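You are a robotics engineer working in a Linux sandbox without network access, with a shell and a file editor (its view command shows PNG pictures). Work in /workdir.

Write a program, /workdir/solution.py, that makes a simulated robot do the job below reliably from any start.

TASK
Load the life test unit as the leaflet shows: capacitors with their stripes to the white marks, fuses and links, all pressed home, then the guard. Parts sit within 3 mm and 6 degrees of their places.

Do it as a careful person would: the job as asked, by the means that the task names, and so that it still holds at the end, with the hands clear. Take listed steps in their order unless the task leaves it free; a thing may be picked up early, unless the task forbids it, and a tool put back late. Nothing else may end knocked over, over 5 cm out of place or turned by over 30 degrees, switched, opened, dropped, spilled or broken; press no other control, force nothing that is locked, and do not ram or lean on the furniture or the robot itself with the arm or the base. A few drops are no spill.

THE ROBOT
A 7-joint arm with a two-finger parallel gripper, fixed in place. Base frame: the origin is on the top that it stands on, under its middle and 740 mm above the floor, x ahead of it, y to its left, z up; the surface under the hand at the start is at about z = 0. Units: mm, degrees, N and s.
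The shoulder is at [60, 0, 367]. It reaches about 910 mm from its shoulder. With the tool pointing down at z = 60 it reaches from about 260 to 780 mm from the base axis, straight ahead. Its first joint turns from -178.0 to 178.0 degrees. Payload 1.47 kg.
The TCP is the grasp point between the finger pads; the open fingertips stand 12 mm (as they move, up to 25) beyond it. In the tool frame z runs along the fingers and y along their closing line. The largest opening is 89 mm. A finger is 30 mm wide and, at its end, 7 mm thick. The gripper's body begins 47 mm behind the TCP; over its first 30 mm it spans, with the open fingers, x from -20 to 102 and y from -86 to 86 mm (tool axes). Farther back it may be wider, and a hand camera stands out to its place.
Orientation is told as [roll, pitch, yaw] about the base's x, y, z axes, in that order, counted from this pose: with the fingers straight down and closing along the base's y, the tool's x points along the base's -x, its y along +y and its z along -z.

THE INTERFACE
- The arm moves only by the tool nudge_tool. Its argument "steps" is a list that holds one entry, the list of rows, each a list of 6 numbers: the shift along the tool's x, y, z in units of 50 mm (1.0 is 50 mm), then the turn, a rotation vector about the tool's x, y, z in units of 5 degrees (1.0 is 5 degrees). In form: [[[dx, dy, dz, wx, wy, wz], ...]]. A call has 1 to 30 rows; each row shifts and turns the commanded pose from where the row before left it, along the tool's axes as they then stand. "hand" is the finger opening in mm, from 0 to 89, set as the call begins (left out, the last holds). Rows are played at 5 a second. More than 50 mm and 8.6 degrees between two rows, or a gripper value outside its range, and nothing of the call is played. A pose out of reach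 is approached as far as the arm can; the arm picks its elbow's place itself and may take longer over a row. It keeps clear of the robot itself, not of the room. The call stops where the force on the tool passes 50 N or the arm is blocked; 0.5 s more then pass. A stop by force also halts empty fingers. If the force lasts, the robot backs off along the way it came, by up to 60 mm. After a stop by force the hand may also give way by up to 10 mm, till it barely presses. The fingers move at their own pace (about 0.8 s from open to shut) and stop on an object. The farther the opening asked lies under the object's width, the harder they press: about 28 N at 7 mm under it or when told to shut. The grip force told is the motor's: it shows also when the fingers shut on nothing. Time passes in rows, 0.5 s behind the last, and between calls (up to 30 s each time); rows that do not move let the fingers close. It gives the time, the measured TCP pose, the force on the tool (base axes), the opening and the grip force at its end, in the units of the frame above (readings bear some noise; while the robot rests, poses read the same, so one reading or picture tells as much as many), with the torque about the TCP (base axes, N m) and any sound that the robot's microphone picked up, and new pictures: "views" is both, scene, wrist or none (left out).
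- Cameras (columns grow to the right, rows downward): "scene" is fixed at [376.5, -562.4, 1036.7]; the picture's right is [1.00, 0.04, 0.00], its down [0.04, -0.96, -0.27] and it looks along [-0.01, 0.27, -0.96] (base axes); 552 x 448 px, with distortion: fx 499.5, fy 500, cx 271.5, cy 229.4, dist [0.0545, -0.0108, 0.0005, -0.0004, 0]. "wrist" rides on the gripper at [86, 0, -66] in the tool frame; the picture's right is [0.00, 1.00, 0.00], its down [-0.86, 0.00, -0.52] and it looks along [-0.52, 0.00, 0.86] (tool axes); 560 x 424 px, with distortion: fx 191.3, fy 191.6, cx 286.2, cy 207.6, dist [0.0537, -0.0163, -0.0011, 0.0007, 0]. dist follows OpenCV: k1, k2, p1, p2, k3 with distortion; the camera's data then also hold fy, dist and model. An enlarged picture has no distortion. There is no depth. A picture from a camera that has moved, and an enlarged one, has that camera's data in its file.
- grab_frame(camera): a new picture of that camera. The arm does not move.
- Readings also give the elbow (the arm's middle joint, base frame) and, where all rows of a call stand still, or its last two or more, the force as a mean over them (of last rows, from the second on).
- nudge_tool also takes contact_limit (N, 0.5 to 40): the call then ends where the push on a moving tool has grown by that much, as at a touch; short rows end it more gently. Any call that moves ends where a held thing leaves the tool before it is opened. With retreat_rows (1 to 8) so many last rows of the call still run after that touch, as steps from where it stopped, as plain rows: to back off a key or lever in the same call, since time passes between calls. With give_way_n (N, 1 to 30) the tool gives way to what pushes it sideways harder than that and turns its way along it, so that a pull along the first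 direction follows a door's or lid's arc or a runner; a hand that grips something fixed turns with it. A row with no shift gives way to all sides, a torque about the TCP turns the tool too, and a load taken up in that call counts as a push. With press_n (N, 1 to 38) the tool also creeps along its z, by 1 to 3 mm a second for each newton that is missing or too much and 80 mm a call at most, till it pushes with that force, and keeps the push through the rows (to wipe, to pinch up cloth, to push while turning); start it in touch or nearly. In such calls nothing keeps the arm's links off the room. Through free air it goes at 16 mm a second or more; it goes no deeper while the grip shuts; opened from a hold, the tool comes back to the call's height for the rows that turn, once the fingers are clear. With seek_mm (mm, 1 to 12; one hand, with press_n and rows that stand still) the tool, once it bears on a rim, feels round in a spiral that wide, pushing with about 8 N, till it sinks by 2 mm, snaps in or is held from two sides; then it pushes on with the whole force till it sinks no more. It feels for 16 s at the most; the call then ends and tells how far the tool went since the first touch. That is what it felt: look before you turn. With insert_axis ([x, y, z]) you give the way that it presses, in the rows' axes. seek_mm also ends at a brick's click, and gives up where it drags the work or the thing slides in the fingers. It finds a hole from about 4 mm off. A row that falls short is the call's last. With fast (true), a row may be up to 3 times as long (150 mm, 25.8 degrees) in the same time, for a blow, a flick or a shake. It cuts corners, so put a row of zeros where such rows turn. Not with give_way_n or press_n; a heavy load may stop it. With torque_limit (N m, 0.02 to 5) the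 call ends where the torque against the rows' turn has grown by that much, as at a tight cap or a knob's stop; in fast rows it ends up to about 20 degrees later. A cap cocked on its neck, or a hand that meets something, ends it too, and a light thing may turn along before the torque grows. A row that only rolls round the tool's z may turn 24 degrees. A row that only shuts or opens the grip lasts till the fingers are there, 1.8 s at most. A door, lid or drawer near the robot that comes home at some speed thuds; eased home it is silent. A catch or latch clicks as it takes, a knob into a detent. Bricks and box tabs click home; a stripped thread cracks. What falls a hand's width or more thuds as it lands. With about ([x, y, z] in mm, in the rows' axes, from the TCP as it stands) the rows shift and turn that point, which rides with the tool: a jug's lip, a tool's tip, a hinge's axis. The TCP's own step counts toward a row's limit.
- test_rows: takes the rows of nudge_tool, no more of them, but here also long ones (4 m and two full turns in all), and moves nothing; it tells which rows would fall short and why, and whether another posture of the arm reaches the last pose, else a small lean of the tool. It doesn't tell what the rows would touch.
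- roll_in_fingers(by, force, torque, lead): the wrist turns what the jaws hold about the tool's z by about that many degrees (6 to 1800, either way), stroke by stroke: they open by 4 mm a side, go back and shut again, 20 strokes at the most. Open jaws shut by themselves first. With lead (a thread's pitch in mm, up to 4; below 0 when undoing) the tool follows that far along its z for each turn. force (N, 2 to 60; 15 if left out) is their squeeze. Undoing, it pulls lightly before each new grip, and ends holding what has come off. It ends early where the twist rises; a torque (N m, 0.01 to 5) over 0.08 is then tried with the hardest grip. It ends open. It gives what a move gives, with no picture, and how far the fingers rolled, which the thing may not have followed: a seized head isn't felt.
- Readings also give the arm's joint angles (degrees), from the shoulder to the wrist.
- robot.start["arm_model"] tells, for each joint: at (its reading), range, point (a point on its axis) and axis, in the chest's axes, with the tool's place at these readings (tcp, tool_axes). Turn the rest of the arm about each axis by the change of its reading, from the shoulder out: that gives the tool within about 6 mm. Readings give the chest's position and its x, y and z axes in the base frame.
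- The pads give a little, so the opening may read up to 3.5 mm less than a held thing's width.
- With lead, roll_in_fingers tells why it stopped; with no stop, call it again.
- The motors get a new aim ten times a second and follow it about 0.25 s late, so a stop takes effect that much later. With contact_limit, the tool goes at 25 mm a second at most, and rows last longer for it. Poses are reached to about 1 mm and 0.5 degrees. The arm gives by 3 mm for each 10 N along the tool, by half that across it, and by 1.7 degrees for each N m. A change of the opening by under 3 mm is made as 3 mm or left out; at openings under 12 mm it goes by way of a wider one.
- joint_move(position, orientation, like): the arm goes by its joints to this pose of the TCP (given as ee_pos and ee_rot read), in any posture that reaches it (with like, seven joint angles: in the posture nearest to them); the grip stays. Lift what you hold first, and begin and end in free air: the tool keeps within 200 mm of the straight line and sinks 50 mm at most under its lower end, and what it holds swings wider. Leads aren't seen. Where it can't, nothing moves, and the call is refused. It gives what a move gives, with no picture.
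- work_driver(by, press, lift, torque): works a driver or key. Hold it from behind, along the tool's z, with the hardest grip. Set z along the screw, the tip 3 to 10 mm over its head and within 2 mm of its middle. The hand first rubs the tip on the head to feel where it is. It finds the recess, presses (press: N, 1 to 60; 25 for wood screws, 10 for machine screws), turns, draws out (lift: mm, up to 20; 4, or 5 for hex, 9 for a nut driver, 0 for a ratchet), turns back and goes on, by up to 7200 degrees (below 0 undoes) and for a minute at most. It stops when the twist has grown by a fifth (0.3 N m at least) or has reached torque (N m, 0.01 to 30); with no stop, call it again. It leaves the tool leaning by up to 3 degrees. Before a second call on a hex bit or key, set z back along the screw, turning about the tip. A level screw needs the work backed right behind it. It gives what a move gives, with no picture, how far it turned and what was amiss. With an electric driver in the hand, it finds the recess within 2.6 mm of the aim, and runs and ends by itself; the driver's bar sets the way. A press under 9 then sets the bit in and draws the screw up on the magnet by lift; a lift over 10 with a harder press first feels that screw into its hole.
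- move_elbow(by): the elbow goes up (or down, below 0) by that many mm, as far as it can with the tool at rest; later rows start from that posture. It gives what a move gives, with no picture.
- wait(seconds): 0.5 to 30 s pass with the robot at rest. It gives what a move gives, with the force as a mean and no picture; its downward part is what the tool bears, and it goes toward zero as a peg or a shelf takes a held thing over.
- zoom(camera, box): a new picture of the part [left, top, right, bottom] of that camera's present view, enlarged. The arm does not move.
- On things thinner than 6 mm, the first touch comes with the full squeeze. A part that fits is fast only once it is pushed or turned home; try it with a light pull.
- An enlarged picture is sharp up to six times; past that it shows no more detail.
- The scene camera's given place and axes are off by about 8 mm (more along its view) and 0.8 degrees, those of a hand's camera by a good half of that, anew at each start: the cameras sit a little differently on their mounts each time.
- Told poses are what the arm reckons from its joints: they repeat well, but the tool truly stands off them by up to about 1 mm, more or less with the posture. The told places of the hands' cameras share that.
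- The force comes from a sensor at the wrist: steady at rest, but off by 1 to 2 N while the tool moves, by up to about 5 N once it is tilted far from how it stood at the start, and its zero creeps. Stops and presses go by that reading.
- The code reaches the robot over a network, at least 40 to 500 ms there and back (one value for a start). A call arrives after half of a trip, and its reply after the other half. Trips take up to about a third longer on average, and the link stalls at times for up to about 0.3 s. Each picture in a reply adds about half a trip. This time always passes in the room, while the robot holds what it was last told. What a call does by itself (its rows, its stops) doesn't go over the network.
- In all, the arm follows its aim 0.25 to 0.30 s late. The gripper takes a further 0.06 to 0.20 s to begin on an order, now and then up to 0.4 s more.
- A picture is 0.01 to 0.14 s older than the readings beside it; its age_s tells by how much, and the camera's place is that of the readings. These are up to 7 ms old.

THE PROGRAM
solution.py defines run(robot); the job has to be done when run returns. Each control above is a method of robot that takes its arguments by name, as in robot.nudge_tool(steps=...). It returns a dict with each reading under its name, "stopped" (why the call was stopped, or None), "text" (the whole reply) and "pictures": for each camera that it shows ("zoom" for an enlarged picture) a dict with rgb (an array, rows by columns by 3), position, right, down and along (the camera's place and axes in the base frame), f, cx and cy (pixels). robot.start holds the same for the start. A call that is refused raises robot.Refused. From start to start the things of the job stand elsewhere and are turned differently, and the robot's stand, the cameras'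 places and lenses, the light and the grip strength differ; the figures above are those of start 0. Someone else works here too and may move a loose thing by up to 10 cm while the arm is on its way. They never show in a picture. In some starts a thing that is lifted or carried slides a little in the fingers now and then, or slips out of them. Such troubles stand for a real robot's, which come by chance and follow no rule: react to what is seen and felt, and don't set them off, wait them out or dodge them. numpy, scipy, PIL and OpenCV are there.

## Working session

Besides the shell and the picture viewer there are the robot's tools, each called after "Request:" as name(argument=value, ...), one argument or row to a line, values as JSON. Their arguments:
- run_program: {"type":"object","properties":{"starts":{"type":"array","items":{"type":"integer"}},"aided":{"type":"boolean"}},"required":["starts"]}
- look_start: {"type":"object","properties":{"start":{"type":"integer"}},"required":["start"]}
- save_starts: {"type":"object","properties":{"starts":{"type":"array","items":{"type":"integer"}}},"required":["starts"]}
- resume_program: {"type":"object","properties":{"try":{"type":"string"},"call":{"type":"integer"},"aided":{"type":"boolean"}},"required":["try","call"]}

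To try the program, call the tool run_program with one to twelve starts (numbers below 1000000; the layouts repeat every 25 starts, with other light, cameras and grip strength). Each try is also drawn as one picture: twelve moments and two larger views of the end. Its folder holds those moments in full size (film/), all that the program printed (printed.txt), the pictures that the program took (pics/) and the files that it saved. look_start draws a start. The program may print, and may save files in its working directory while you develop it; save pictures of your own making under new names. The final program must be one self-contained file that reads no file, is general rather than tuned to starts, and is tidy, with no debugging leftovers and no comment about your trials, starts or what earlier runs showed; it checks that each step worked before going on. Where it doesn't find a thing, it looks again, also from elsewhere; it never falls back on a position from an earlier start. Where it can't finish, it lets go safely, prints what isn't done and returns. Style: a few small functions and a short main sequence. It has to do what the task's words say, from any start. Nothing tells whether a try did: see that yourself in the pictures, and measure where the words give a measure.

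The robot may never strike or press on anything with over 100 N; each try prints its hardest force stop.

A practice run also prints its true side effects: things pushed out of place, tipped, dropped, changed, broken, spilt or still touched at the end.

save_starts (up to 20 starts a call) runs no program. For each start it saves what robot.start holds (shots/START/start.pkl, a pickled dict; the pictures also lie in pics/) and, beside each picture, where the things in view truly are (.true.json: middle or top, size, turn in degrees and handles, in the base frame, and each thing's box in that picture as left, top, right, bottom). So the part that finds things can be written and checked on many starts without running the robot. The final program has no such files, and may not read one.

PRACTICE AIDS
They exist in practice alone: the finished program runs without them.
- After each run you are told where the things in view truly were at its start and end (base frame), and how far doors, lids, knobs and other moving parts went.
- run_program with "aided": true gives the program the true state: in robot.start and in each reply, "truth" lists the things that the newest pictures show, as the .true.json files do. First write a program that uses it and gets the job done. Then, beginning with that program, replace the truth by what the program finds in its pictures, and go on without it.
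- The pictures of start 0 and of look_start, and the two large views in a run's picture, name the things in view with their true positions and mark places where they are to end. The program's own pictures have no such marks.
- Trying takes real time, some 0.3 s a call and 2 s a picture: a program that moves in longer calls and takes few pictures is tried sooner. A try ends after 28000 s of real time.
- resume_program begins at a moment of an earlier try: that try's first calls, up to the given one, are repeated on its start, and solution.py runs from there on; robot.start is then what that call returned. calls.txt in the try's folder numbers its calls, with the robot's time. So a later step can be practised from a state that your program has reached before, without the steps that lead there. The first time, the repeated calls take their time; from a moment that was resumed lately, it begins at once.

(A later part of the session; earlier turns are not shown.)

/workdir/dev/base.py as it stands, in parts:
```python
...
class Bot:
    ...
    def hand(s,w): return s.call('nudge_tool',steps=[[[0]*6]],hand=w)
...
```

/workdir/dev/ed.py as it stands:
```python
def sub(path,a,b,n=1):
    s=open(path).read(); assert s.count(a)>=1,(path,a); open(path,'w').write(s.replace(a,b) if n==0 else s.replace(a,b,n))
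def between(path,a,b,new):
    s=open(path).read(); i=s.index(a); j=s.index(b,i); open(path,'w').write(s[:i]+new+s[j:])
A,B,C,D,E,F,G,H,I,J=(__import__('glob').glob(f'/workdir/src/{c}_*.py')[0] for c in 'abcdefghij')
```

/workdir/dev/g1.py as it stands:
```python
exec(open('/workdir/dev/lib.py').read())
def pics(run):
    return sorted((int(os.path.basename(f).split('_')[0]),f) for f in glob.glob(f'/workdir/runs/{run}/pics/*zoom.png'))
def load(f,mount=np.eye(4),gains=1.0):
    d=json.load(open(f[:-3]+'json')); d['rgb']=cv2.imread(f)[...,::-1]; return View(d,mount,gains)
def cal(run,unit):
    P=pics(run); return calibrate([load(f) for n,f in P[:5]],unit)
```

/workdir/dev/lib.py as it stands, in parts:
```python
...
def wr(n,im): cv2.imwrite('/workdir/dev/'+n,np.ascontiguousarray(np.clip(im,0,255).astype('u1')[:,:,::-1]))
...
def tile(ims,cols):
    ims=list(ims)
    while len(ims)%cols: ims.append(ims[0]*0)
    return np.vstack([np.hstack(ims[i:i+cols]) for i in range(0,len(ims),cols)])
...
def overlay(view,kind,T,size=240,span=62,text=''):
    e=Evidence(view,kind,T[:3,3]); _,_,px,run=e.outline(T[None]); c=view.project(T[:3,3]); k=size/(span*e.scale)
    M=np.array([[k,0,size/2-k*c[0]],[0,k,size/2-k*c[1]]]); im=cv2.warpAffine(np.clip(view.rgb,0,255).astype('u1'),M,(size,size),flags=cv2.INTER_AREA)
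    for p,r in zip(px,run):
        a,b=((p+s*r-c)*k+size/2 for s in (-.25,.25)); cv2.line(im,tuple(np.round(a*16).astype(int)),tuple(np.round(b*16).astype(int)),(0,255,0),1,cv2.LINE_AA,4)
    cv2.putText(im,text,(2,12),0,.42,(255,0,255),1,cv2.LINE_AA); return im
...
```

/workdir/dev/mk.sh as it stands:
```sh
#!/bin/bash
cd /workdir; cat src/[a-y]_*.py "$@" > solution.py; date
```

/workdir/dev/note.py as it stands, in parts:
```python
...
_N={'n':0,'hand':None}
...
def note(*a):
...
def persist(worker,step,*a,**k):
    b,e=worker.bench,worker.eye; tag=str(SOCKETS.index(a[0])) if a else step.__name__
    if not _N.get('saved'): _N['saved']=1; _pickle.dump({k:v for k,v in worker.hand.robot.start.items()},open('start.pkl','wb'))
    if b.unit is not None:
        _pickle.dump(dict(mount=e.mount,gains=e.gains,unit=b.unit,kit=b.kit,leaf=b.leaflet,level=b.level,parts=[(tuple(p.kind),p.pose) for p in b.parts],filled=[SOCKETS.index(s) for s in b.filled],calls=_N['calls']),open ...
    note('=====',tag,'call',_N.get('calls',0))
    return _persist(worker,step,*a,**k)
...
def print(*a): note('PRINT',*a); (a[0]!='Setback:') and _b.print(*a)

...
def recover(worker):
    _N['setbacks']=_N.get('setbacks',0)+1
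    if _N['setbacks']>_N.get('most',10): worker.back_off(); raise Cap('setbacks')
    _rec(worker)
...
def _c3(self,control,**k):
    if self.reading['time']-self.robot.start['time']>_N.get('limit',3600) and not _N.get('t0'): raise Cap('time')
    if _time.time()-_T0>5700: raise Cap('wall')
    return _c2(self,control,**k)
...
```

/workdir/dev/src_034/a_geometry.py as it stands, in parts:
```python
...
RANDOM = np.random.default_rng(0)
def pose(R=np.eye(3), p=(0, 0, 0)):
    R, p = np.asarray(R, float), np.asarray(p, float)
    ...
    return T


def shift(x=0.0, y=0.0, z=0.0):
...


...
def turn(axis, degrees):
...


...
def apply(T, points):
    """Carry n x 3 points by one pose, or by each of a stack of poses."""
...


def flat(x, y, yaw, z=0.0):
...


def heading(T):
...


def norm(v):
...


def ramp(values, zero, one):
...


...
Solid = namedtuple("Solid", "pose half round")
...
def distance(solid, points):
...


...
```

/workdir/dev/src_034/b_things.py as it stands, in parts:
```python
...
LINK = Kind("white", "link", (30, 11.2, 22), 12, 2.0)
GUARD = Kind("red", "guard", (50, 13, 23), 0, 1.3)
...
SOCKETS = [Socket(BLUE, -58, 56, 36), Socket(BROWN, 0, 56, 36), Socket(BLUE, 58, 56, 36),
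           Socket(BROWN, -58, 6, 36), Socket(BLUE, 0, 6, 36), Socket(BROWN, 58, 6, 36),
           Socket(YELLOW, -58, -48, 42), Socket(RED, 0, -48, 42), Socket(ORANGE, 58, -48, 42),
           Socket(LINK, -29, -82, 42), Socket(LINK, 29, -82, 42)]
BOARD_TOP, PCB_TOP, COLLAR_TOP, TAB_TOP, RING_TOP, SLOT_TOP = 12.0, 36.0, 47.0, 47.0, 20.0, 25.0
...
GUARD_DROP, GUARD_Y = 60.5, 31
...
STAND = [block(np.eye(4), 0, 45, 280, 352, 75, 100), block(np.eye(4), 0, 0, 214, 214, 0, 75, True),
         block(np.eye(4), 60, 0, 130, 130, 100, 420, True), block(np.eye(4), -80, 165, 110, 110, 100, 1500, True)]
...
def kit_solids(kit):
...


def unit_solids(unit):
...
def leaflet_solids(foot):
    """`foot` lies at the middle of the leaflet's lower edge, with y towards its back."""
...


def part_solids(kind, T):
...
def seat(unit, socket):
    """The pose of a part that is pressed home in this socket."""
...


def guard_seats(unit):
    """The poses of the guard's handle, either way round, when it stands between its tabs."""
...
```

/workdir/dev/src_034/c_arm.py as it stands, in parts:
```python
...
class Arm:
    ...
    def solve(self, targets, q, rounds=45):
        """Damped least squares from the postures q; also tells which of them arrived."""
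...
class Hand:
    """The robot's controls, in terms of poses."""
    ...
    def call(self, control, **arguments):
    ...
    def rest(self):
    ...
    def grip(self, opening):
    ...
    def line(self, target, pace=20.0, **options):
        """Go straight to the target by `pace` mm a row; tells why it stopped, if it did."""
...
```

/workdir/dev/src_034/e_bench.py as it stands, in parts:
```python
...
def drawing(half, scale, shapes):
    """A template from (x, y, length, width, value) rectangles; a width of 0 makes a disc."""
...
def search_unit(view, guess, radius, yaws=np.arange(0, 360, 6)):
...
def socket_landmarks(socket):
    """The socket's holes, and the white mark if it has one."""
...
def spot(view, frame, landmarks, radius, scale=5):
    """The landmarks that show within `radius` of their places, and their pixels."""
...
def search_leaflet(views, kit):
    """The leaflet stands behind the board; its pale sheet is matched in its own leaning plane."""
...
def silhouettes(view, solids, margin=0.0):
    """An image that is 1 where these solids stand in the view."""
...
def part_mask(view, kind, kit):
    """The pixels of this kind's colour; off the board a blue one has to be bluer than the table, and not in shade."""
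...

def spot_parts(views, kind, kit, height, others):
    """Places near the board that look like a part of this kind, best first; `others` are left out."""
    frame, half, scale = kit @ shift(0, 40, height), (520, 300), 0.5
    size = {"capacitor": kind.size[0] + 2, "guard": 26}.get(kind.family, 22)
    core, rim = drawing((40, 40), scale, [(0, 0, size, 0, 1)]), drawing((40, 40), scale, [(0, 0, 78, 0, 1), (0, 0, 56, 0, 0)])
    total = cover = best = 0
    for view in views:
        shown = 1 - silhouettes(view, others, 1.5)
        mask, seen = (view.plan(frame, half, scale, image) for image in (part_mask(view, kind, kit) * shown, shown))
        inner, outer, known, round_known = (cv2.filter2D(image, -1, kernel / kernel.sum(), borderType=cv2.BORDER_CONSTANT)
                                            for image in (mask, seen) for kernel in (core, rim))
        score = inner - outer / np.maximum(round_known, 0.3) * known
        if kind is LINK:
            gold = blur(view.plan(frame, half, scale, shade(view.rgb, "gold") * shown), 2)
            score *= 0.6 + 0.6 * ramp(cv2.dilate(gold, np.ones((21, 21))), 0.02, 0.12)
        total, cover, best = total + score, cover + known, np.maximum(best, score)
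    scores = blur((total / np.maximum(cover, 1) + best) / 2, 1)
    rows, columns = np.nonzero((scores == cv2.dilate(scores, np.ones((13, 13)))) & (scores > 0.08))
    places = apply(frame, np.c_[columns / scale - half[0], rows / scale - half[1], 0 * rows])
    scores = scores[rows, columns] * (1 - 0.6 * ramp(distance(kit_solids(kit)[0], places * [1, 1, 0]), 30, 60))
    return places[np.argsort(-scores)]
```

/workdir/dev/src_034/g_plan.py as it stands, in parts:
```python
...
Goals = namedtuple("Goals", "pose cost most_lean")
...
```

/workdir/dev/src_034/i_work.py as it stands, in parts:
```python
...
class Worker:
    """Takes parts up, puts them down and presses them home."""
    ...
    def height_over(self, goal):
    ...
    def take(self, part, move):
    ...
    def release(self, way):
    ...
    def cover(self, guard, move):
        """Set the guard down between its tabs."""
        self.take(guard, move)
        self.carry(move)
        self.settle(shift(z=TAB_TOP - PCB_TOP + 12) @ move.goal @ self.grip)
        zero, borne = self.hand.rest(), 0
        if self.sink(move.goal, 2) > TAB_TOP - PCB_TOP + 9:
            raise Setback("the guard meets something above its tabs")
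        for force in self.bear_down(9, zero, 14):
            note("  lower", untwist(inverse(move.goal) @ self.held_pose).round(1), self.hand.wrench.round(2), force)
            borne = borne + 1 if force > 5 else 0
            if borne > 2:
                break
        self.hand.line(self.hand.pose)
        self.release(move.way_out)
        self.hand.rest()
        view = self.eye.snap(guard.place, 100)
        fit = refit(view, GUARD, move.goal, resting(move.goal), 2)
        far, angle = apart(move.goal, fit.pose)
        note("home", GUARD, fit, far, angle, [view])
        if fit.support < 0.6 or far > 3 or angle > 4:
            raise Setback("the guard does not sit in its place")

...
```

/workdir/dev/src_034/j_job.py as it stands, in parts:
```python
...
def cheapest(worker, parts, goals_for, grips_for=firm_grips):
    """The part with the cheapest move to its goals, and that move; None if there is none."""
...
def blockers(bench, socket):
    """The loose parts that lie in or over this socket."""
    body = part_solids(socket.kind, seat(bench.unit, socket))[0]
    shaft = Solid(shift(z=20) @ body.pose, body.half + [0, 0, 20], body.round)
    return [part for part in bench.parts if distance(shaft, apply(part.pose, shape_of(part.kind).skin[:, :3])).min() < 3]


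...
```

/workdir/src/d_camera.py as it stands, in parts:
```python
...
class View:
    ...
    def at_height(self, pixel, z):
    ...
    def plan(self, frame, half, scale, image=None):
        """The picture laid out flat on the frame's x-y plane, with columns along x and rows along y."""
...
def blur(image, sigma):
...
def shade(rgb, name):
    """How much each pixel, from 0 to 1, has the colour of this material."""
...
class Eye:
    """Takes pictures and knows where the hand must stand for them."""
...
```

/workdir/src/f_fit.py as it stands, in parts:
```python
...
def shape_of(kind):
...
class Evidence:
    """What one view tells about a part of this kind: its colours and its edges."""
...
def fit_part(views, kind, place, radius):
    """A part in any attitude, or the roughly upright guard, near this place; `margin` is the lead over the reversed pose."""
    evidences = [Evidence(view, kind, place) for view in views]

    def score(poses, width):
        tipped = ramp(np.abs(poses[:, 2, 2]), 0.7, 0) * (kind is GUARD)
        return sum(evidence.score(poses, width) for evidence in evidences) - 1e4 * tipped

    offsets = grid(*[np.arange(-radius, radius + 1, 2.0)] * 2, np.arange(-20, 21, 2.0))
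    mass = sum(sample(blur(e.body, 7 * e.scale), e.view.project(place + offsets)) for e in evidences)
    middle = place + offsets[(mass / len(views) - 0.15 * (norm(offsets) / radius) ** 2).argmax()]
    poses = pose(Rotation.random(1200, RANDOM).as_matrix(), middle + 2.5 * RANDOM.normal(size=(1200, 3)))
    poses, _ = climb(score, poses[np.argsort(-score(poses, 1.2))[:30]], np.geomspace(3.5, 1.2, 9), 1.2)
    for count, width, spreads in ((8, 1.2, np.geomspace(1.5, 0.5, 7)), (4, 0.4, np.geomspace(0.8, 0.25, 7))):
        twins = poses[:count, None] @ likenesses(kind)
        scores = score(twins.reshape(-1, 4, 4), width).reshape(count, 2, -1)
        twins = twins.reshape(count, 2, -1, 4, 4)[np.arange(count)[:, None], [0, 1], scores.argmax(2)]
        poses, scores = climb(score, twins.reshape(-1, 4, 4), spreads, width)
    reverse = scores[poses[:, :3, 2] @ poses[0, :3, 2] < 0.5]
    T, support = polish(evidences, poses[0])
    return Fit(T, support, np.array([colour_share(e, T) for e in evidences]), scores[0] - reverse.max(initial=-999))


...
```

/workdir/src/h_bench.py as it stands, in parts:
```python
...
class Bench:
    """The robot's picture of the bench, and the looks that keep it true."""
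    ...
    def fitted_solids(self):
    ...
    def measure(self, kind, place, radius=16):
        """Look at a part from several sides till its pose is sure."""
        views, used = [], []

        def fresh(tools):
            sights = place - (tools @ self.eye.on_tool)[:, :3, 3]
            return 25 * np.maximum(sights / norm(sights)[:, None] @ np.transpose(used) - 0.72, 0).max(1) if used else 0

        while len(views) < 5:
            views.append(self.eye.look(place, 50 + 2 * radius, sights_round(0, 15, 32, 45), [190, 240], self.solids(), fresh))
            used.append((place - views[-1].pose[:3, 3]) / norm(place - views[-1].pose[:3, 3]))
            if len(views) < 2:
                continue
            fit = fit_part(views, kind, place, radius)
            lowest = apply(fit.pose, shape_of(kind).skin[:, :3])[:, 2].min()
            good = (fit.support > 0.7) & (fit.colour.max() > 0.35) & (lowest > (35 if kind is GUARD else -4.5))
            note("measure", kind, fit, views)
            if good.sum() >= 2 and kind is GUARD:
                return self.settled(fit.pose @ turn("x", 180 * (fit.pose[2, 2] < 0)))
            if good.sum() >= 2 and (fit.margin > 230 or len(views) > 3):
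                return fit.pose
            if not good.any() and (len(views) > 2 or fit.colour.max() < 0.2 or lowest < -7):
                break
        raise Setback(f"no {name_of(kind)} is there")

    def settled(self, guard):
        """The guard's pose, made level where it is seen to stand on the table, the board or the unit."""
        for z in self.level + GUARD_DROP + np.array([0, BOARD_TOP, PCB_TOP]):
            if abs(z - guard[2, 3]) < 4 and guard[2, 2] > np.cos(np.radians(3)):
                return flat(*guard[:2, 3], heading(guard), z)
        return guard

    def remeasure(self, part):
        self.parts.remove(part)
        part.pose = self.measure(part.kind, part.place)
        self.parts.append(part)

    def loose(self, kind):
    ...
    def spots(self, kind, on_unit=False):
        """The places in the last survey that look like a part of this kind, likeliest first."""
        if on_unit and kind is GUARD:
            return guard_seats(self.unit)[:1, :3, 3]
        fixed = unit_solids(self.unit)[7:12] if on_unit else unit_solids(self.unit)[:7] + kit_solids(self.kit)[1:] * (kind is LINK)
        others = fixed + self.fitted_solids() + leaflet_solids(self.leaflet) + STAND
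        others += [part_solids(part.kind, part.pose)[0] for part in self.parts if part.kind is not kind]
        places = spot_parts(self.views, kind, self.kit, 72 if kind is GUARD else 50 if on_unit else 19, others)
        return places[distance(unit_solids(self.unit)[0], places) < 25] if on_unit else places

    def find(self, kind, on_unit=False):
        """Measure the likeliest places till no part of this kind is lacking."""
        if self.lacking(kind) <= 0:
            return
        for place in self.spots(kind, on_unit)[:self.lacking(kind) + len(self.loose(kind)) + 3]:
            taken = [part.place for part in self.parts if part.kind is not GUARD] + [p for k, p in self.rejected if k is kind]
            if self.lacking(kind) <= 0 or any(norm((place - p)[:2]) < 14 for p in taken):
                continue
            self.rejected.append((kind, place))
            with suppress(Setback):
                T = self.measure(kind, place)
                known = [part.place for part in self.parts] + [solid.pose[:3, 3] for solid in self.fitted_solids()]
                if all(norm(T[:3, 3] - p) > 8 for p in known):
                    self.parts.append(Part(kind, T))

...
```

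```bash
cd /workdir; cat > /tmp/t.py <<'EOF'
exec(open('/workdir/dev/g1.py').read())
run='034_start204'; mount,unit,gains=pickle.load(open('/workdir/dev/cal204.pkl','rb'))
P=dict(pics(run)); print([n for n in P if 1810<n<1960])
ims=[]
def vw(n): return load(P[n],mount,gains)
def tri(views):
    A=0;b=0
    for v in views:
        m=blur(shade(blur(v.rgb,1),'red'),15); r,c=np.unravel_index(m.argmax(),m.shape); d=v.at_height(np.array([c,r]),0)-v.pose[:3,3]; d/=norm(d); M=np.eye(3)-np.outer(d,d); A=A+M; b=b+M@v.pose[:3,3]
    return np.linalg.solve(A,b)
for pair in [(1542,1545),(1587,1590),(1596,1599),(1635,1638),(1681,1684),(1720,1723),(1726,1729),(1805,1808)]:
    V=[vw(n) for n in pair]; p=tri(V); t=time.time(); fit=fit_part(V,GUARD,p,16); T=fit.pose@turn("x",180*(fit.pose[2,2]<0))
    print(pair,T[:3,3].round(1),T[:3,2].round(3),round(heading(T),1),fit.support.round(2),round(time.time()-t,1))
    ims+=[overlay(v,GUARD,T,200,80,str(n)) for v,n in zip(V,pair)]
for n in [k for k in P if 1812<k<1900][:16]:
    ims.append(cv2.putText(cv2.resize(np.clip(vw(n).rgb,0,255).astype('u1'),(200,200),interpolation=cv2.INTER_AREA),str(n),(2,12),0,.42,(255,0,255),1))
wr('a.png',tile(ims,8))
EOF
export OMP_NUM_THREADS=1 OPENBLAS_NUM_THREADS=1; python /tmp/t.py
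```

```text
[1811, 1815, 1822, 1825, 1841, 1847, 1850, 1853, 1856, 1859, 1862, 1865, 1868, 1872, 1875, 1879, 1882, 1885, 1888, 1891, 1894, 1897, 1900, 1903, 1906, 1911, 1914, 1917, 1920, 1923, 1926, 1929, 1932, 1936, 1940, 1943, 1950, 1953, 1958]
(1542, 1545) [733.8 179.2  71.1] [0.   0.03 1.  ] -0.0 [1.   0.86] 1.1
(1587, 1590) [619.5 161.7  88.1] [0.15 0.11 0.98] 2.2 [0.99 0.71] 1.0
(1596, 1599) [619.6 161.3  86.5] [0.1  0.13 0.99] -177.2 [1. 1.] 1.0
(1635, 1638) [619.6 158.2  87.2] [0.09 0.15 0.98] -177.5 [0.92 1.  ] 1.0
(1681, 1684) [620.  155.9  86.5] [0.1  0.1  0.99] 2.2 [0.57 1.  ] 0.9
(1720, 1723) [619.3 155.9  88.4] [0.16 0.11 0.98] 0.1 [0.96 0.86] 0.9
(1726, 1729) [619.6 155.9  88. ] [0.15 0.1  0.98] -179.4 [0.91 0.97] 0.9
(1805, 1808) [618.5 152.2  88. ] [0.1  0.15 0.98] -179.6 [0.92 1.  ] 0.9
```

View /workdir/dev/a.png

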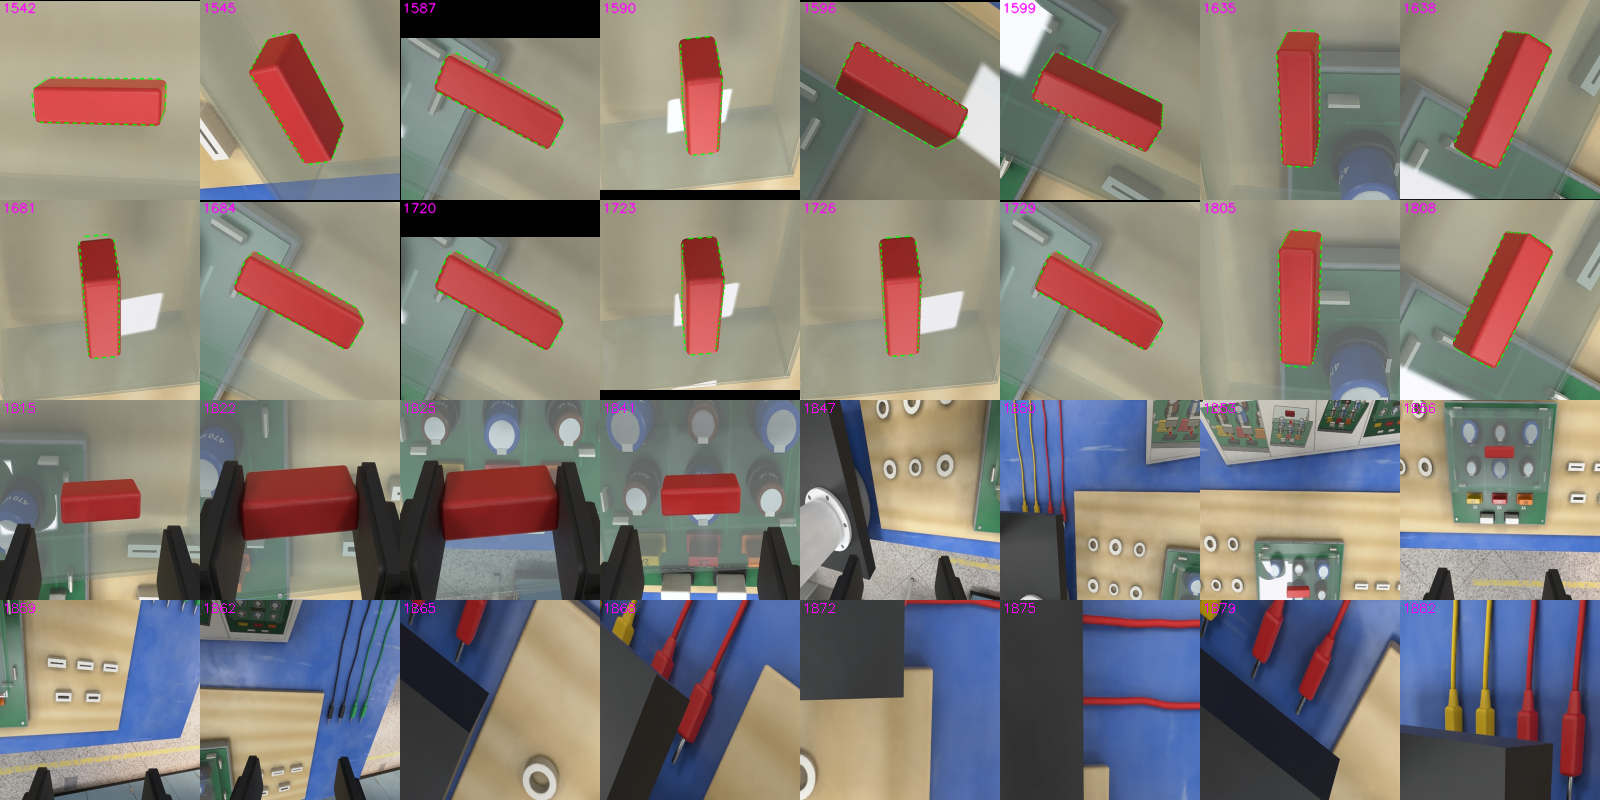

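```bash
cd /workdir; cat > /tmp/e.py <<'EOF'
exec(open('dev/ed.py').read())
sub(H,'np.cos(np.radians(3)):','np.cos(np.radians(6)):')
between(E,'def spot_parts(','@@END' if False else '    return places[np.argsort(-scores)]','''def likeness(views, masks, kind, frame, half, scale):
    """How much each place on the frame's plane looks like a lone part; `masks` holds its colour and what is not left out."""
    size = {"capacitor": kind.size[0] + 2, "guard": 26}.get(kind.family, 22)
    core, rim = drawing((40, 40), scale, [(0, 0, size, 0, 1)]), drawing((40, 40), scale, [(0, 0, 78, 0, 1), (0, 0, 56, 0, 0)])
    total = cover = best = 0
    for view, (colour, shown) in zip(views, masks):
        mask, seen = (view.plan(frame, half, scale, image) for image in (colour * shown, shown))
        inner, outer, known, round_known = (cv2.filter2D(image, -1, kernel / kernel.sum(), borderType=cv2.BORDER_CONSTANT)
                                            for image in (mask, seen) for kernel in (core, rim))
        score = inner - outer / np.maximum(round_known, 0.3) * known
        if kind is LINK:
            gold = blur(view.plan(frame, half, scale, shade(view.rgb, "gold") * shown), 2)
            score *= 0.6 + 0.6 * ramp(cv2.dilate(gold, np.ones((21, 21))), 0.02, 0.12)
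        total, cover, best = total + score, cover + known, np.maximum(best, score)
    return blur((total / np.maximum(cover, 1) + best) / 2, 1)


def spot_parts(views, kind, kit, heights, others):
    """Places near the board, at one of these heights, that look like a part of this kind, best first; `others` are left out."""
    frame, half, scale = kit @ shift(y=40), (520, 300), 0.5
    masks = [(part_mask(view, kind, kit), 1 - silhouettes(view, others, 1.5)) for view in views]
    layers = np.array([likeness(views, masks, kind, frame @ shift(z=z), half, scale) for z in heights])
    scores, tops = layers.max(0), np.array(heights)[layers.argmax(0)]
    rows, columns = np.nonzero((scores == cv2.dilate(scores, np.ones((13, 13)))) & (scores > 0.08))
    places = apply(frame, np.c_[columns / scale - half[0], rows / scale - half[1], tops[rows, columns]])
    scores = scores[rows, columns] * (1 - 0.6 * ramp(distance(kit_solids(kit)[0], places * [1, 1, 0]), 30, 60))
''')
between(H,'        if on_unit and kind is GUARD:','    def find(','''        unit, fitted = unit_solids(self.unit), self.fitted_solids()
        if kind is GUARD:
            heights, fixed = ([96, 112, 128, 144], unit[7:10] + fitted[6:9]) if on_unit else ([72], unit[:7] + fitted)
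        else:
            heights, fixed = ([50], unit[7:12] + fitted) if on_unit else ([19], unit[:7] + fitted)
        others = fixed + leaflet_solids(self.leaflet) + STAND + kit_solids(self.kit)[1:] * (kind is LINK and not on_unit)
        others += [part_solids(part.kind, part.pose)[0] for part in self.parts if part.kind is not kind]
        places = spot_parts(self.views, kind, self.kit, heights, others)
        return places[distance(unit[0], places * [1, 1, 0]) < (100 if kind is GUARD else 20)] if on_unit else places

''')
sub(J,'''    """The loose parts that lie in or over this socket."""
    body = part_solids(socket.kind, seat(bench.unit, socket))[0]
    shaft = Solid(shift(z=20) @ body.pose, body.half + [0, 0, 20], body.round)
    return [part for part in bench.parts if distance(shaft, apply(part.pose, shape_of(part.kind).skin[:, :3])).min() < 3]
''','''    """The loose things that lie in or over this socket."""
    body = part_solids(socket.kind, seat(bench.unit, socket))[0]
    shaft = Solid(shift(z=20) @ body.pose, body.half + [0, 0, 20], body.round)
    return ([guard for guard in bench.loose(GUARD) if distance(part_solids(GUARD, guard.pose)[1], body.pose[:3, 3]) < 24]
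            + [part for part in bench.parts if distance(shaft, apply(part.pose, shape_of(part.kind).skin[:, :3])).min() < 3])
''')
sub(I,'''        self.hand.line(self.hand.pose)
        self.release(move.way_out)
        self.hand.rest()''','''        height = self.height_over(move.goal)
        self.hand.line(self.hand.pose)
        self.release(move.way_out)
        self.hand.rest()''')
sub(I,'if fit.support < 0.6 or far > 3 or angle > 4:','if height > 3.5 or fit.support < 0.6 or far > 3 or angle > 4:')
EOF
python /tmp/e.py; grep -h "  lower" runs/03[023]*/log.txt | head -3; for f in runs/03[023]*/log.txt; do grep "  lower" $f | tail -1 | cut -c1-90; done
cat > /tmp/t.py <<'EOF'
exec(open('/workdir/dev/g1.py').read())
run='034_start204'; mount,unit,gains=pickle.load(open('/workdir/dev/cal204.pkl','rb'))
P=dict(pics(run))
def vw(n): return load(P[n],mount,gains)
b=Bench(None,None); b.unit=unit; b.kit=flat(490,95,0,-.6); b.filled=list(SOCKETS)
for ns in [(1847,1850,1853,1856,1859,1862),(1568,1571,1574,1577,1580,1583)]:
    b.views=[vw(n) for n in ns]; b.leaflet=search_leaflet(b.views,b.kit)[1]
    for on in (False,True):
        t=time.time(); print(on,b.spots(GUARD,on)[:4].round(),round(time.time()-t,2))
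v=vw(1856); print(search_unit(v,unit,110,np.arange(-30,31,5))[0], spot(v,unit,[m for s in SOCKETS for m in socket_landmarks(s)[1:]],3)[0])
EOF
export OMP_NUM_THREADS=1 OPENBLAS_NUM_THREADS=1; python /tmp/t.py
```

```text
t1564 c1039 cpu166    lower [ 0.4 -0.2  2.9 -0.1  0.2 -0.1] [ 0.3   1.4  -1.2  -0.07  0.02  0.  ] -0.60
t1565 c1040 cpu166    lower [ 0.6 -0.4  0.4 -0.   0.2 -0.2] [-0.1   1.2  -1.   -0.08  0.03 -0.01] -0.40
t1567 c1041 cpu166    lower [ 0.1 -0.3 -0.4 -0.1  0.2 -0.1] [ 0.2   1.2   2.4  -0.06  0.12  0.05] 3.00
t1568 c1042 cpu166    lower [-0.1 -0.1 -0.4 -0.1  0.4 -0. ] [-0.7   2.3   8.3  -0.22  0.01
t2106 c1227 cpu196    lower [ 0.3 -0.7 -1.4  0.1 -0.1  0. ] [-0.3   0.1   4.5  -0.11  0.24
t1715 c1122 cpu197    lower [ 0.7  0.1  0.6 -0.   0.3 -0.1] [ 0.5   1.5   4.1  -0.04  0.3 
t1440 c972 cpu152    lower [-0.2 -0.2  0.3  0.1 -0.2 -0.2] [-1.4   0.7   4.   -0.2   0.32 
t2816 c1479 cpu276    lower [2.3 0.5 3.7 0.2 0.2 0.1] [ 0.   -2.   12.1   0.15  0.23 -0.01
t1980 c1245 cpu198    lower [ 0.1 -0.3 -1.1  0.1 -0.   0.1] [-1.4  -0.3   6.6  -0.07  0.04
t1669 c1102 cpu171    lower [-0.1 -0.1 -0.8  0.1 -0.2 -0. ] [-0.1  -1.3   6.2   0.09 -0.08
t1798 c1256 cpu239    lower [-0.2 -0.1 -1.4 -0.2  0.5 -0.1] [ 0.1   0.1   6.9  -0.15  0.12
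t2140 c1338 cpu265    lower [ 0.1 -0.3 -0.8  0.  -0.3  0.1] [-3.4  -2.1  11.7  -0.08  0.01
t2040 c1240 cpu175    lower [ 0.1 -0.6 -0.3 -0.2 -0.1  0.1] [-0.7   1.3   4.7  -0.06  0.18
t1634 c1011 cpu171    lower [-0.4  0.1 -0.7  0.  -0.1 -0. ] [-0.5   0.    5.4   0.22 -0.27
t2171 c1356 cpu236    lower [-0.2  0.7 -0.5 -0.1 -0.1 -0.2] [ 0.6   0.2   6.6   0.12  0.14
t2124 c1133 cpu167    lower [ 0.4 -0.2 -0.   0.5  0.3  0.2] [ 1.5  -1.1   5.7   0.44 -0.18
t1876 c1230 cpu205    lower [-0.5  0.3 -0.   0.1 -0.1  0.1] [-1.1  -1.9  10.3   0.13  0.22
t2707 c1695 cpu427    lower [ 1.3  0.2 -0.2 -0.2  0.5 -0.1] [ 0.5  -0.7   6.5  -0.18 -0.12
t2290 c1327 cpu216    lower [-1.3 -0.  -0.2  0.  -0.6 -0.1] [ 1.1  -0.7   7.2   0.28  0.29
t1551 c1090 cpu168    lower [-0.4 -0.1 -0.8  0.1 -0.7  0.2] [ 0.7   0.7   8.   -0.36 -0.4 
t1834 c1240 cpu199    lower [ 1.4 -0.5 -0.8 -0.1  0.8 -0.2] [ 0.2   1.7   8.6  -0.2  -0.04
t1763 c1190 cpu199    lower [-0.3 -0.5 -0.7  0.2  0.  -0.1] [-2.3  -0.8   9.9   0.02 -0.57
t1658 c1101 cpu191    lower [ 3.  -1.5 -1.1  0.   0.2  0.3] [-0.6   0.5   8.9  -0.09  0.23
t1929 c1201 cpu192    lower [ 0.1  0.1 -0.2  0.1 -0.2  0.3] [-0.4   1.4   7.1  -0.2   0.05
t1916 c1147 cpu245    lower [ 0.2  1.1 -0.  -0.1  0.1  0.4] [-1.9  -2.6   4.3   0.19 -0.03
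False [[144. 219.  71.]
 [102. 231.  71.]
 [104. 351.  71.]
 [104. 329.  71.]] 0.47
True [[490.  91.  95.]] 1.59
False [[630. 153.  71.]
 [128. 231.  71.]
 [ 82. 229.  71.]
 [124. 329.  71.]] 0.46
True [[620. 167.  95.]
 [634. 213. 143.]
 [580. 177. 143.]] 1.6
0.39608255 [[-58.   37.8  47. ]
 [  0.   40.3  47. ]
 [ 58.   37.8  47. ]]
```

```bash
cd /workdir; sed -i 's/if height > 3.5 or fit.support/if height > 4 or fit.support/' src/i_work.py; cat > /tmp/t.py <<'EOF'
exec(open('/workdir/dev/g1.py').read())
U={200:(393,-300,-45),201:(494,86,-90),202:(393,-300,-45),203:(490,65,0),205:(490,65,0),206:(490,65,0),207:(537,-242,-91),208:(490,65,0),209:(378,-294,39),210:(490,65,0),211:(393,-300,-45)}
G={393:(646,-391),378:(646,-391),537:(370,-17)}
for s,u in U.items():
    run=f'034_start{s}'; mount,unit,gains=cal(run,flat(*u)); g=np.array(G.get(u[0],(733,180))+(72,),float)
    P=pics(run); V=[(n,json.load(open(f[:-3]+'json')),f) for n,f in P]
    near=[]
    for n,d,f in V:
        q=g-d['position']; z=q@d['along']; px=np.array([q@d['right'],q@d['down']])/z*d['f']+[d['cx'],d['cy']]
        if z>170 and abs(d['f']/z*82/424-1)<.15 and norm(px-[280,212])<70: near.append((n,f))
    pairs=[(a,b) for a,b in zip(near,near[1:]) if b[0]-a[0]<7]
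    for a,b in pairs:
      for rep in range(2):
        fit=fit_part([load(x[1],mount,gains) for x in (a,b)],GUARD,g+RANDOM.normal(size=3)*[5,5,0],16); T=fit.pose@turn("x",180*(fit.pose[2,2]<0))
        print(s,a[0],(T[:3,3]-g).round(1),'tilt',round(np.degrees(np.arccos(T[2,2])),1),round(heading(T),1),fit.support.round(2))
EOF
export OMP_NUM_THREADS=1 OPENBLAS_NUM_THREADS=1; python /tmp/t.py
```

```text
200 47 [-0.8  0.4 -0.3] tilt 0.9 135.1 [0.99 0.93]
200 47 [-0.8  0.4 -0.2] tilt 0.8 135.1 [0.99 0.93]
200 1045 [-4.1  8.5  0.5] tilt 0.9 135.3 [0.99 0.93]
200 1045 [-4.1  8.5  0.5] tilt 0.9 135.3 [0.99 0.93]
201 48 [-0.2  0.4 -1.1] tilt 0.5 179.9 [1.   0.93]
201 48 [-0.2  0.4 -1.1] tilt 0.5 179.9 [1.   0.93]
201 1302 [ 0.   0.7 -0.6] tilt 0.7 -0.0 [0.93 0.92]
201 1302 [ 0.   0.7 -0.6] tilt 0.8 -0.0 [0.93 0.92]
201 1389 [ 0.   1.5 -1.7] tilt 3.1 -0.2 [0.98 1.  ]
201 1389 [ 0.   1.4 -1.7] tilt 3.0 -0.2 [0.98 1.  ]
202 45 [-0.7  0.6 -1. ] tilt 0.3 134.9 [1.   0.93]
202 45 [-0.7  0.6 -1. ] tilt 0.3 134.9 [1.   0.93]
202 1214 [-0.3 -0.3 -1.6] tilt 1.4 -45.1 [0.99 1.  ]
202 1214 [-0.3 -0.3 -1.6] tilt 1.4 -45.1 [0.99 1.  ]
203 48 [-0.3  0.8 -0. ] tilt 0.9 -0.1 [1. 1.]
203 48 [-0.3  0.8 -0. ] tilt 0.9 -0.1 [1. 1.]
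203 1079 [-0.4  0.7  0.7] tilt 1.0 179.9 [0.97 0.93]
203 1079 [-0.4  0.7  0.7] tilt 1.0 179.9 [0.97 0.93]
205 47 [ 0.3  0.5 -1.2] tilt 1.2 0.0 [0.99 1.  ]
205 47 [ 0.3  0.5 -1.2] tilt 1.2 0.0 [0.99 1.  ]
205 1165 [ 1.   0.1 -0.8] tilt 1.5 0.0 [0.99 0.86]
205 1165 [ 1.   0.1 -0.8] tilt 1.6 0.0 [0.99 0.86]
206 47 [-0.1 -0.3 -1.6] tilt 0.3 179.9 [1.   0.93]
206 47 [-0.1 -0.3 -1.6] tilt 0.3 179.9 [1.   0.93]
207 45 [-1.3 -0.   0.9] tilt 4.8 90.3 [0.92 0.91]
207 45 [-0.5  0.8 -5.2] tilt 28.6 -90.0 [0.8  0.73]
207 1338 [-1.  -0.4 -0.6] tilt 2.4 90.6 [1.   0.76]
207 1338 [-1.  -0.4 -0.5] tilt 2.4 90.6 [1.   0.72]
208 45 [-0.9  0.5 -1.4] tilt 0.4 -179.5 [1.   0.93]
208 45 [-0.9  0.5 -1.4] tilt 0.4 -179.5 [1.   0.93]
208 1015 [-0.3  0.5 -1.4] tilt 1.1 0.4 [0.99 1.  ]
208 1015 [-0.3  0.5 -1.3] tilt 1.1 0.4 [0.99 1.  ]
209 50 [-0.8  0.7 -0.7] tilt 1.7 134.5 [1. 1.]
209 50 [-0.8  0.7 -0.7] tilt 1.6 -45.5 [1. 1.]
209 1283 [ 0.   1.2 -1.1] tilt 3.2 134.5 [0.98 1.  ]
209 1283 [ 0.   1.2 -1.1] tilt 3.2 -45.5 [0.98 1.  ]
210 47 [ 0.4 -0.  -0.9] tilt 1.6 -0.1 [1.   0.86]
210 47 [ 0.4 -0.  -0.9] tilt 1.6 -0.1 [1.   0.86]
210 1181 [ 0.9 -0.3 -0.9] tilt 1.6 -0.1 [0.97 0.86]
210 1181 [ 0.9 -0.3 -0.9] tilt 1.5 -0.1 [0.97 0.86]
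211 47 [-0.4 -0.1 -0.4] tilt 1.0 134.9 [0.98 0.93]
211 47 [-0.4 -0.1 -0.4] tilt 1.0 -45.1 [0.99 0.93]
211 1275 [ 0.1 -0.4  0.4] tilt 1.0 134.9 [0.99 0.91]
211 1275 [ 0.  -0.4  0.4] tilt 1.0 134.9 [0.99 0.91]
```

```bash
cd /workdir; cat > /tmp/e.py <<'EOF'
exec(open('dev/ed.py').read())
sub(F,'''    """A part in any attitude, or the roughly upright guard, near this place; `margin` is the lead over the reversed pose."""
    evidences = [Evidence(view, kind, place) for view in views]

    def score(poses, width):
        tipped = ramp(np.abs(poses[:, 2, 2]), 0.7, 0) * (kind is GUARD)
''','''    """A part in any attitude near this place; `margin` is the lead over the reversed pose.

    The guard is sought upright, and only with three views or more also tilted.
    """
    evidences = [Evidence(view, kind, place) for view in views]

    def score(poses, width):
        tipped = np.maximum((1 if len(views) < 3 else 0.5) - poses[:, 2, 2] ** 2, 0) * (kind is GUARD)
''')
between(H,'            if good.sum() >= 2 and kind is GUARD:','            if not good.any()','''            if good.sum() >= 2 and kind is GUARD:
                T, level = self.settled(fit.pose)
                if level or len(views) > 3:
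                    return T
            elif good.sum() >= 2 and (fit.margin > 230 or len(views) > 3):
                return fit.pose
''')
between(H,'    def settled(','    def remeasure(','''    def settled(self, T):
        """The guard's pose from that of its handle, and whether it stands level on the table, the board or the unit."""
        for z in self.level + GUARD_DROP + np.array([0, BOARD_TOP, PCB_TOP]):
            if abs(z - T[2, 3]) < 4 and abs(T[2, 2]) > np.cos(np.radians(6)):
                return flat(*T[:2, 3], heading(T), z), True
        return T @ turn("x", 180 * (T[2, 2] < 0)), False

''')
EOF
python /tmp/e.py; sed -n '/def measure/,/def remeasure/p' src/h_bench.py
cat > dev/gtest.py <<'EOF'

_N['t0']=1; _N['saved']=1; _N['most']=999
def _truth(hand):
    t=[t for t in hand.call('grab_frame',camera='scene')['truth'] if 'guard' in t['name']]
    return t and {k:t[0][k] for k in('centre','yaw','tilt')}
def run(robot):
    st=_pickle.load(open('/workdir/shots/204/start.pkl','rb'))
    class R:
        start=st
        def __getattr__(self,n): return getattr(robot,n)
    hand=Hand(R()); eye=Eye(hand); b=Bench(hand,eye); hand.rest(); hand.aim=hand.pose
    eye.mount,b.unit,eye.gains=_pickle.load(open('/workdir/dev/cal204.pkl','rb')); b.level=b.unit[2,3]
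    b.kit=flat(490,95,0,b.level); b.leaflet=flat(520,335,5); b.filled=list(SOCKETS); w=Worker(b)
    _b.print('first',_truth(hand)); recover(w); _b.print(persist(w,cover),_truth(hand),_N['setbacks'],hand.reading['time'])
    drops=[(0,0,0,0,0),(60,20,8,135,0),(25,10,0,140,0),(130,50,0,150,0),(30,-35,20,145,0),(5,4,0,120,0),(90,70,-15,150,0),(-20,45,0,150,0)]
    for x,y,yaw,z,_ in drops[1:]:
        if _time.time()-_T0>3600: break
        g=b.loose(GUARD)[0]; b.remeasure(g)
        ch=cheapest(w,[g],lambda *_:Goals(guard_seats(b.unit),np.zeros(2),25)); w.take(*ch)
        T=w.held_pose; hand.line(shift(z=150-T[2,3])@hand.pose)
        aim=flat(490+x,96+y,heading(T)+yaw,z); hand.line(shift(z=150-z)@aim@w.grip); hand.line(aim@w.grip,5,contact_limit=3)
        hand.grip(w.width+12); hand.rest(); s0=_N['setbacks']; t0=hand.reading['time']
        note('DROP',x,y,yaw,z); d=_truth(hand); w.width=200
        try: recover(w)
        except Setback as e: _b.print('recover',e)
        ok=persist(w,cover,tries=5); _b.print('drop',(x,y,yaw,z),d,'->',ok,_truth(hand),'setbacks',_N['setbacks']-s0-1,'t',round(hand.reading['time']-t0))
        if not ok: break
EOF
sed -i "s/>5700: raise/>27000: raise/" dev/note.py; dev/mk.sh dev/note.py dev/gtest.py; python -c "import solution"
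```

```text
    def measure(self, kind, place, radius=16):
        """Look at a part from several sides till its pose is sure."""
        views, used = [], []

        def fresh(tools):
            sights = place - (tools @ self.eye.on_tool)[:, :3, 3]
            return 25 * np.maximum(sights / norm(sights)[:, None] @ np.transpose(used) - 0.72, 0).max(1) if used else 0

        while len(views) < 5:
            views.append(self.eye.look(place, 50 + 2 * radius, sights_round(0, 15, 32, 45), [190, 240], self.solids(), fresh))
            used.append((place - views[-1].pose[:3, 3]) / norm(place - views[-1].pose[:3, 3]))
            if len(views) < 2:
                continue
            fit = fit_part(views, kind, place, radius)
            lowest = apply(fit.pose, shape_of(kind).skin[:, :3])[:, 2].min()
            good = (fit.support > 0.7) & (fit.colour.max() > 0.35) & (lowest > (35 if kind is GUARD else -4.5))
            note("measure", kind, fit, views)
            if good.sum() >= 2 and kind is GUARD:
                T, level = self.settled(fit.pose)
                if level or len(views) > 3:
                    return T
            elif good.sum() >= 2 and (fit.margin > 230 or len(views) > 3):
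                return fit.pose
            if not good.any() and (len(views) > 2 or fit.colour.max() < 0.2 or lowest < -7):
                break
        raise Setback(f"no {name_of(kind)} is there")

    def settled(self, T):
        """The guard's pose from that of its handle, and whether it stands level on the table, the board or the unit."""
        for z in self.level + GUARD_DROP + np.array([0, BOARD_TOP, PCB_TOP]):
            if abs(z - T[2, 3]) < 4 and abs(T[2, 2]) > np.cos(np.radians(6)):
                return flat(*T[:2, 3], heading(T), z), True
        return T @ turn("x", 180 * (T[2, 2] < 0)), False

    def remeasure(self, part):
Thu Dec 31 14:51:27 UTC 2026
```

Request:
resume_program(
  try="034_start204",
  call=1465,
  aided=true,
)

```text
start 204: the program ran to its end; ended at 2816 s after 82 calls; force stops 1, the hardest at 50 N; side effects: none; picture: runs/036_start204/film.png
truly, at the start (base frame, mm): life test unit middle [490.0, 65.0, 30.0], turned 0.0 degrees; clear guard middle [733.0, 180.0, 48.0], turned 0.0 degrees; blue test capacitor middle [245.0, 124.0, 27.0], turned 62.0 degrees; brown test capacitor middle [307.0, 275.0, 13.0], turned 82.0 degrees; blue test capacitor middle [329.0, 39.0, 27.0], turned -65.0 degrees; brown test capacitor middle [242.0, 200.0, 25.0], turned -65.0 degrees; blue test capacitor middle [298.0, -35.0, 27.0], turned -4.0 degrees; brown test capacitor middle [179.0, -7.0, 25.0], turned -45.0 degrees; yellow plug-in fuse middle [767.0, 40.0, 17.0], turned 171.0 degrees; red plug-in fuse middle [729.0, 274.0, 9.0], turned -32.0 degrees; orange plug-in fuse middle [775.0, -63.0, 17.0], turned 177.0 degrees; white link plug middle [540.0, -84.0, 10.0], turned -149.0 degrees; white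 link plug middle [713.0, -78.0, 12.0], turned 86.0 degrees; life test kit board middle [490.0, 95.0, 13.0], turned 0.0 degrees; leaflet middle [514.0, 412.0, 133.0], turned 5.0 degrees; red banana plug middle [105.0, 202.0, 6.0], turned 0.0 degrees
truly, at the end (base frame, mm): life test unit middle [490.0, 65.0, 30.0], turned 0.0 degrees; clear guard middle [490.0, 96.0, 72.0], turned 0.0 degrees; blue test capacitor middle [548.0, 121.0, 53.0], turned 0.0 degrees; brown test capacitor middle [550.0, 70.0, 55.0], turned -12.0 degrees; blue test capacitor middle [490.0, 71.0, 53.0], turned 0.0 degrees; brown test capacitor middle [429.0, 69.0, 53.0], turned -22.0 degrees; blue test capacitor middle [432.0, 121.0, 53.0], turned 0.0 degrees; brown test capacitor middle [490.0, 121.0, 49.0], turned 0.0 degrees; yellow plug-in fuse middle [426.0, -4.0, 42.0], turned -178.0 degrees; red plug-in fuse middle [491.0, 17.0, 47.0], turned 180.0 degrees; orange plug-in fuse middle [548.0, 17.0, 47.0], turned 180.0 degrees; white link plug middle [457.0, -2.0, 48.0], turned -174.0 degrees; white link plug middle [520.0, -17.0, 47.0], turned 180.0 degrees; life test kit board middle [490.0, 95.0, 13.0], turned 0.0 degrees; leaflet middle [514.0, 412.0, 133.0], turned 5.0 degrees
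first {'centre': [489.0, 95.0, 202.0], 'yaw': 0.0, 'tilt': 0}
True {'centre': [490.0, 96.0, 72.0], 'yaw': 0.0, 'tilt': 0} 1 2814.4
```

```bash
cd /workdir; ls runs | tail -4; cat runs/036_start204/log.txt | cut -c1-200 | tail -40; tail -22 dev/gtest.py | head -8
```

```text
034_start209
034_start210
034_start211
036_start204
t2683 c7 cpu4  find_unit 0.39 1.20 1.00
t2725 c31 cpu13 [001] measure guard at [105.8 261.5  76.1] z[ 0.08  0.01 -1.  ] sup [0.27 0.4 ] col [0.32 0.09] mar 95 | err [-386.   165.3   28.5] tilt 0 yaw 0/-82
t2732 c35 cpu15 [002] measure guard at [ 99.8 237.4  71.3] z[ 0.68  0.21 -0.7 ] sup [0.22 0.42 0.18] col [0.33 0.21 0.18] mar 21 | err [-406.8  136.1   16.6] tilt 0 yaw 0/56
t2742 c41 cpu17 [003] measure guard at [ 81.4 240.7  57.2] z[0.04 0.04 1.  ] sup [0.42 0.31] col [0.27 0.36] mar 11 | err [-409.6  143.7  -39.3] tilt 0 yaw 0/-87
t2752 c46 cpu18 [004] measure guard at [ 89.9 241.2  58.1] z[-0.25 -0.63 -0.73] sup [0.12 0.29 0.03] col [0.26 0.47 0.16] mar 116 | err [-394.   160.7    4. ] tilt 0 yaw 0/94
t2767 c54 cpu20 [005] measure guard at [106.9 327.   60.2] z[0.08 0.15 0.99] sup [0.31 0.21] col [0.18 0.27] mar 2 | err [-385.1  227.4  -35.9] tilt 0 yaw 0/-90
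t2772 c57 cpu22 [006] measure guard at [100.9 330.2  74.5] z[ 0.54  0.28 -0.8 ] sup [0.12 0.21 0.5 ] col [0.14 0.24 0.15] mar -111 | err [-402.2  227.2   22. ] tilt 0 yaw 0/70
t2781 c63 cpu23 [007] measure guard at [ 73.3 270.3  60.7] z[-0.11  0.02 -0.99] sup [0.32 0.41] col [0.43 0.  ] mar 54 | err [-414.1  173.8   13.1] tilt 0 yaw 0/85
t2786 c66 cpu25 [008] measure guard at [ 97.5 251.5  68.5] z[ 0.11 -0.46  0.88] sup [0.22 0.12 0.39] col [0.37 0.18 0.19] mar 40 | err [-395.1  166.9  -25. ] tilt 0 yaw 0/-82
t2801 c72 cpu28 [009] measure guard at [490.2  95.8  94.6] z[-0.    0.02 -1.  ] sup [1. 1.] col [1.   0.97] mar 49 | err [ 0.3 -0.8 47.1] tilt 0 yaw 0/-180
t2801 c72 cpu28  stock []
t2801 c72 cpu28  ===== cover call 72
t2810 c78 cpu31 [010] measure guard at [490.3  95.8  94.6] z[-0.    0.02 -1.  ] sup [1. 1.] col [0.99 1.  ] mar 32 | err [ 0.4 -0.7 47.1] tilt 0 yaw 0/0
t2814 c81 cpu31  find_unit 0.45 0.30 0.00
def run(robot):
    st=_pickle.load(open('/workdir/shots/204/start.pkl','rb'))
    class R:
        start=st
        def __getattr__(self,n): return getattr(robot,n)
    hand=Hand(R()); eye=Eye(hand); b=Bench(hand,eye); hand.rest(); hand.aim=hand.pose
    eye.mount,b.unit,eye.gains=_pickle.load(open('/workdir/dev/cal204.pkl','rb')); b.level=b.unit[2,3]
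    b.kit=flat(490,95,0,b.level); b.leaflet=flat(520,335,5); b.filled=list(SOCKETS); w=Worker(b)
```

```bash
cd /workdir; python - <<'EOF'
exec(open('dev/ed.py').read())
sub('dev/gtest.py',"    st=_pickle.load(","    t00=_time.time(); st=_pickle.load(")
sub('dev/gtest.py',"_time.time()-_T0>3600","_time.time()-t00>2700")
EOF
dev/mk.sh dev/note.py dev/gtest.py; python -c "import solution"
```

```text
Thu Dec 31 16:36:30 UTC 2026
```

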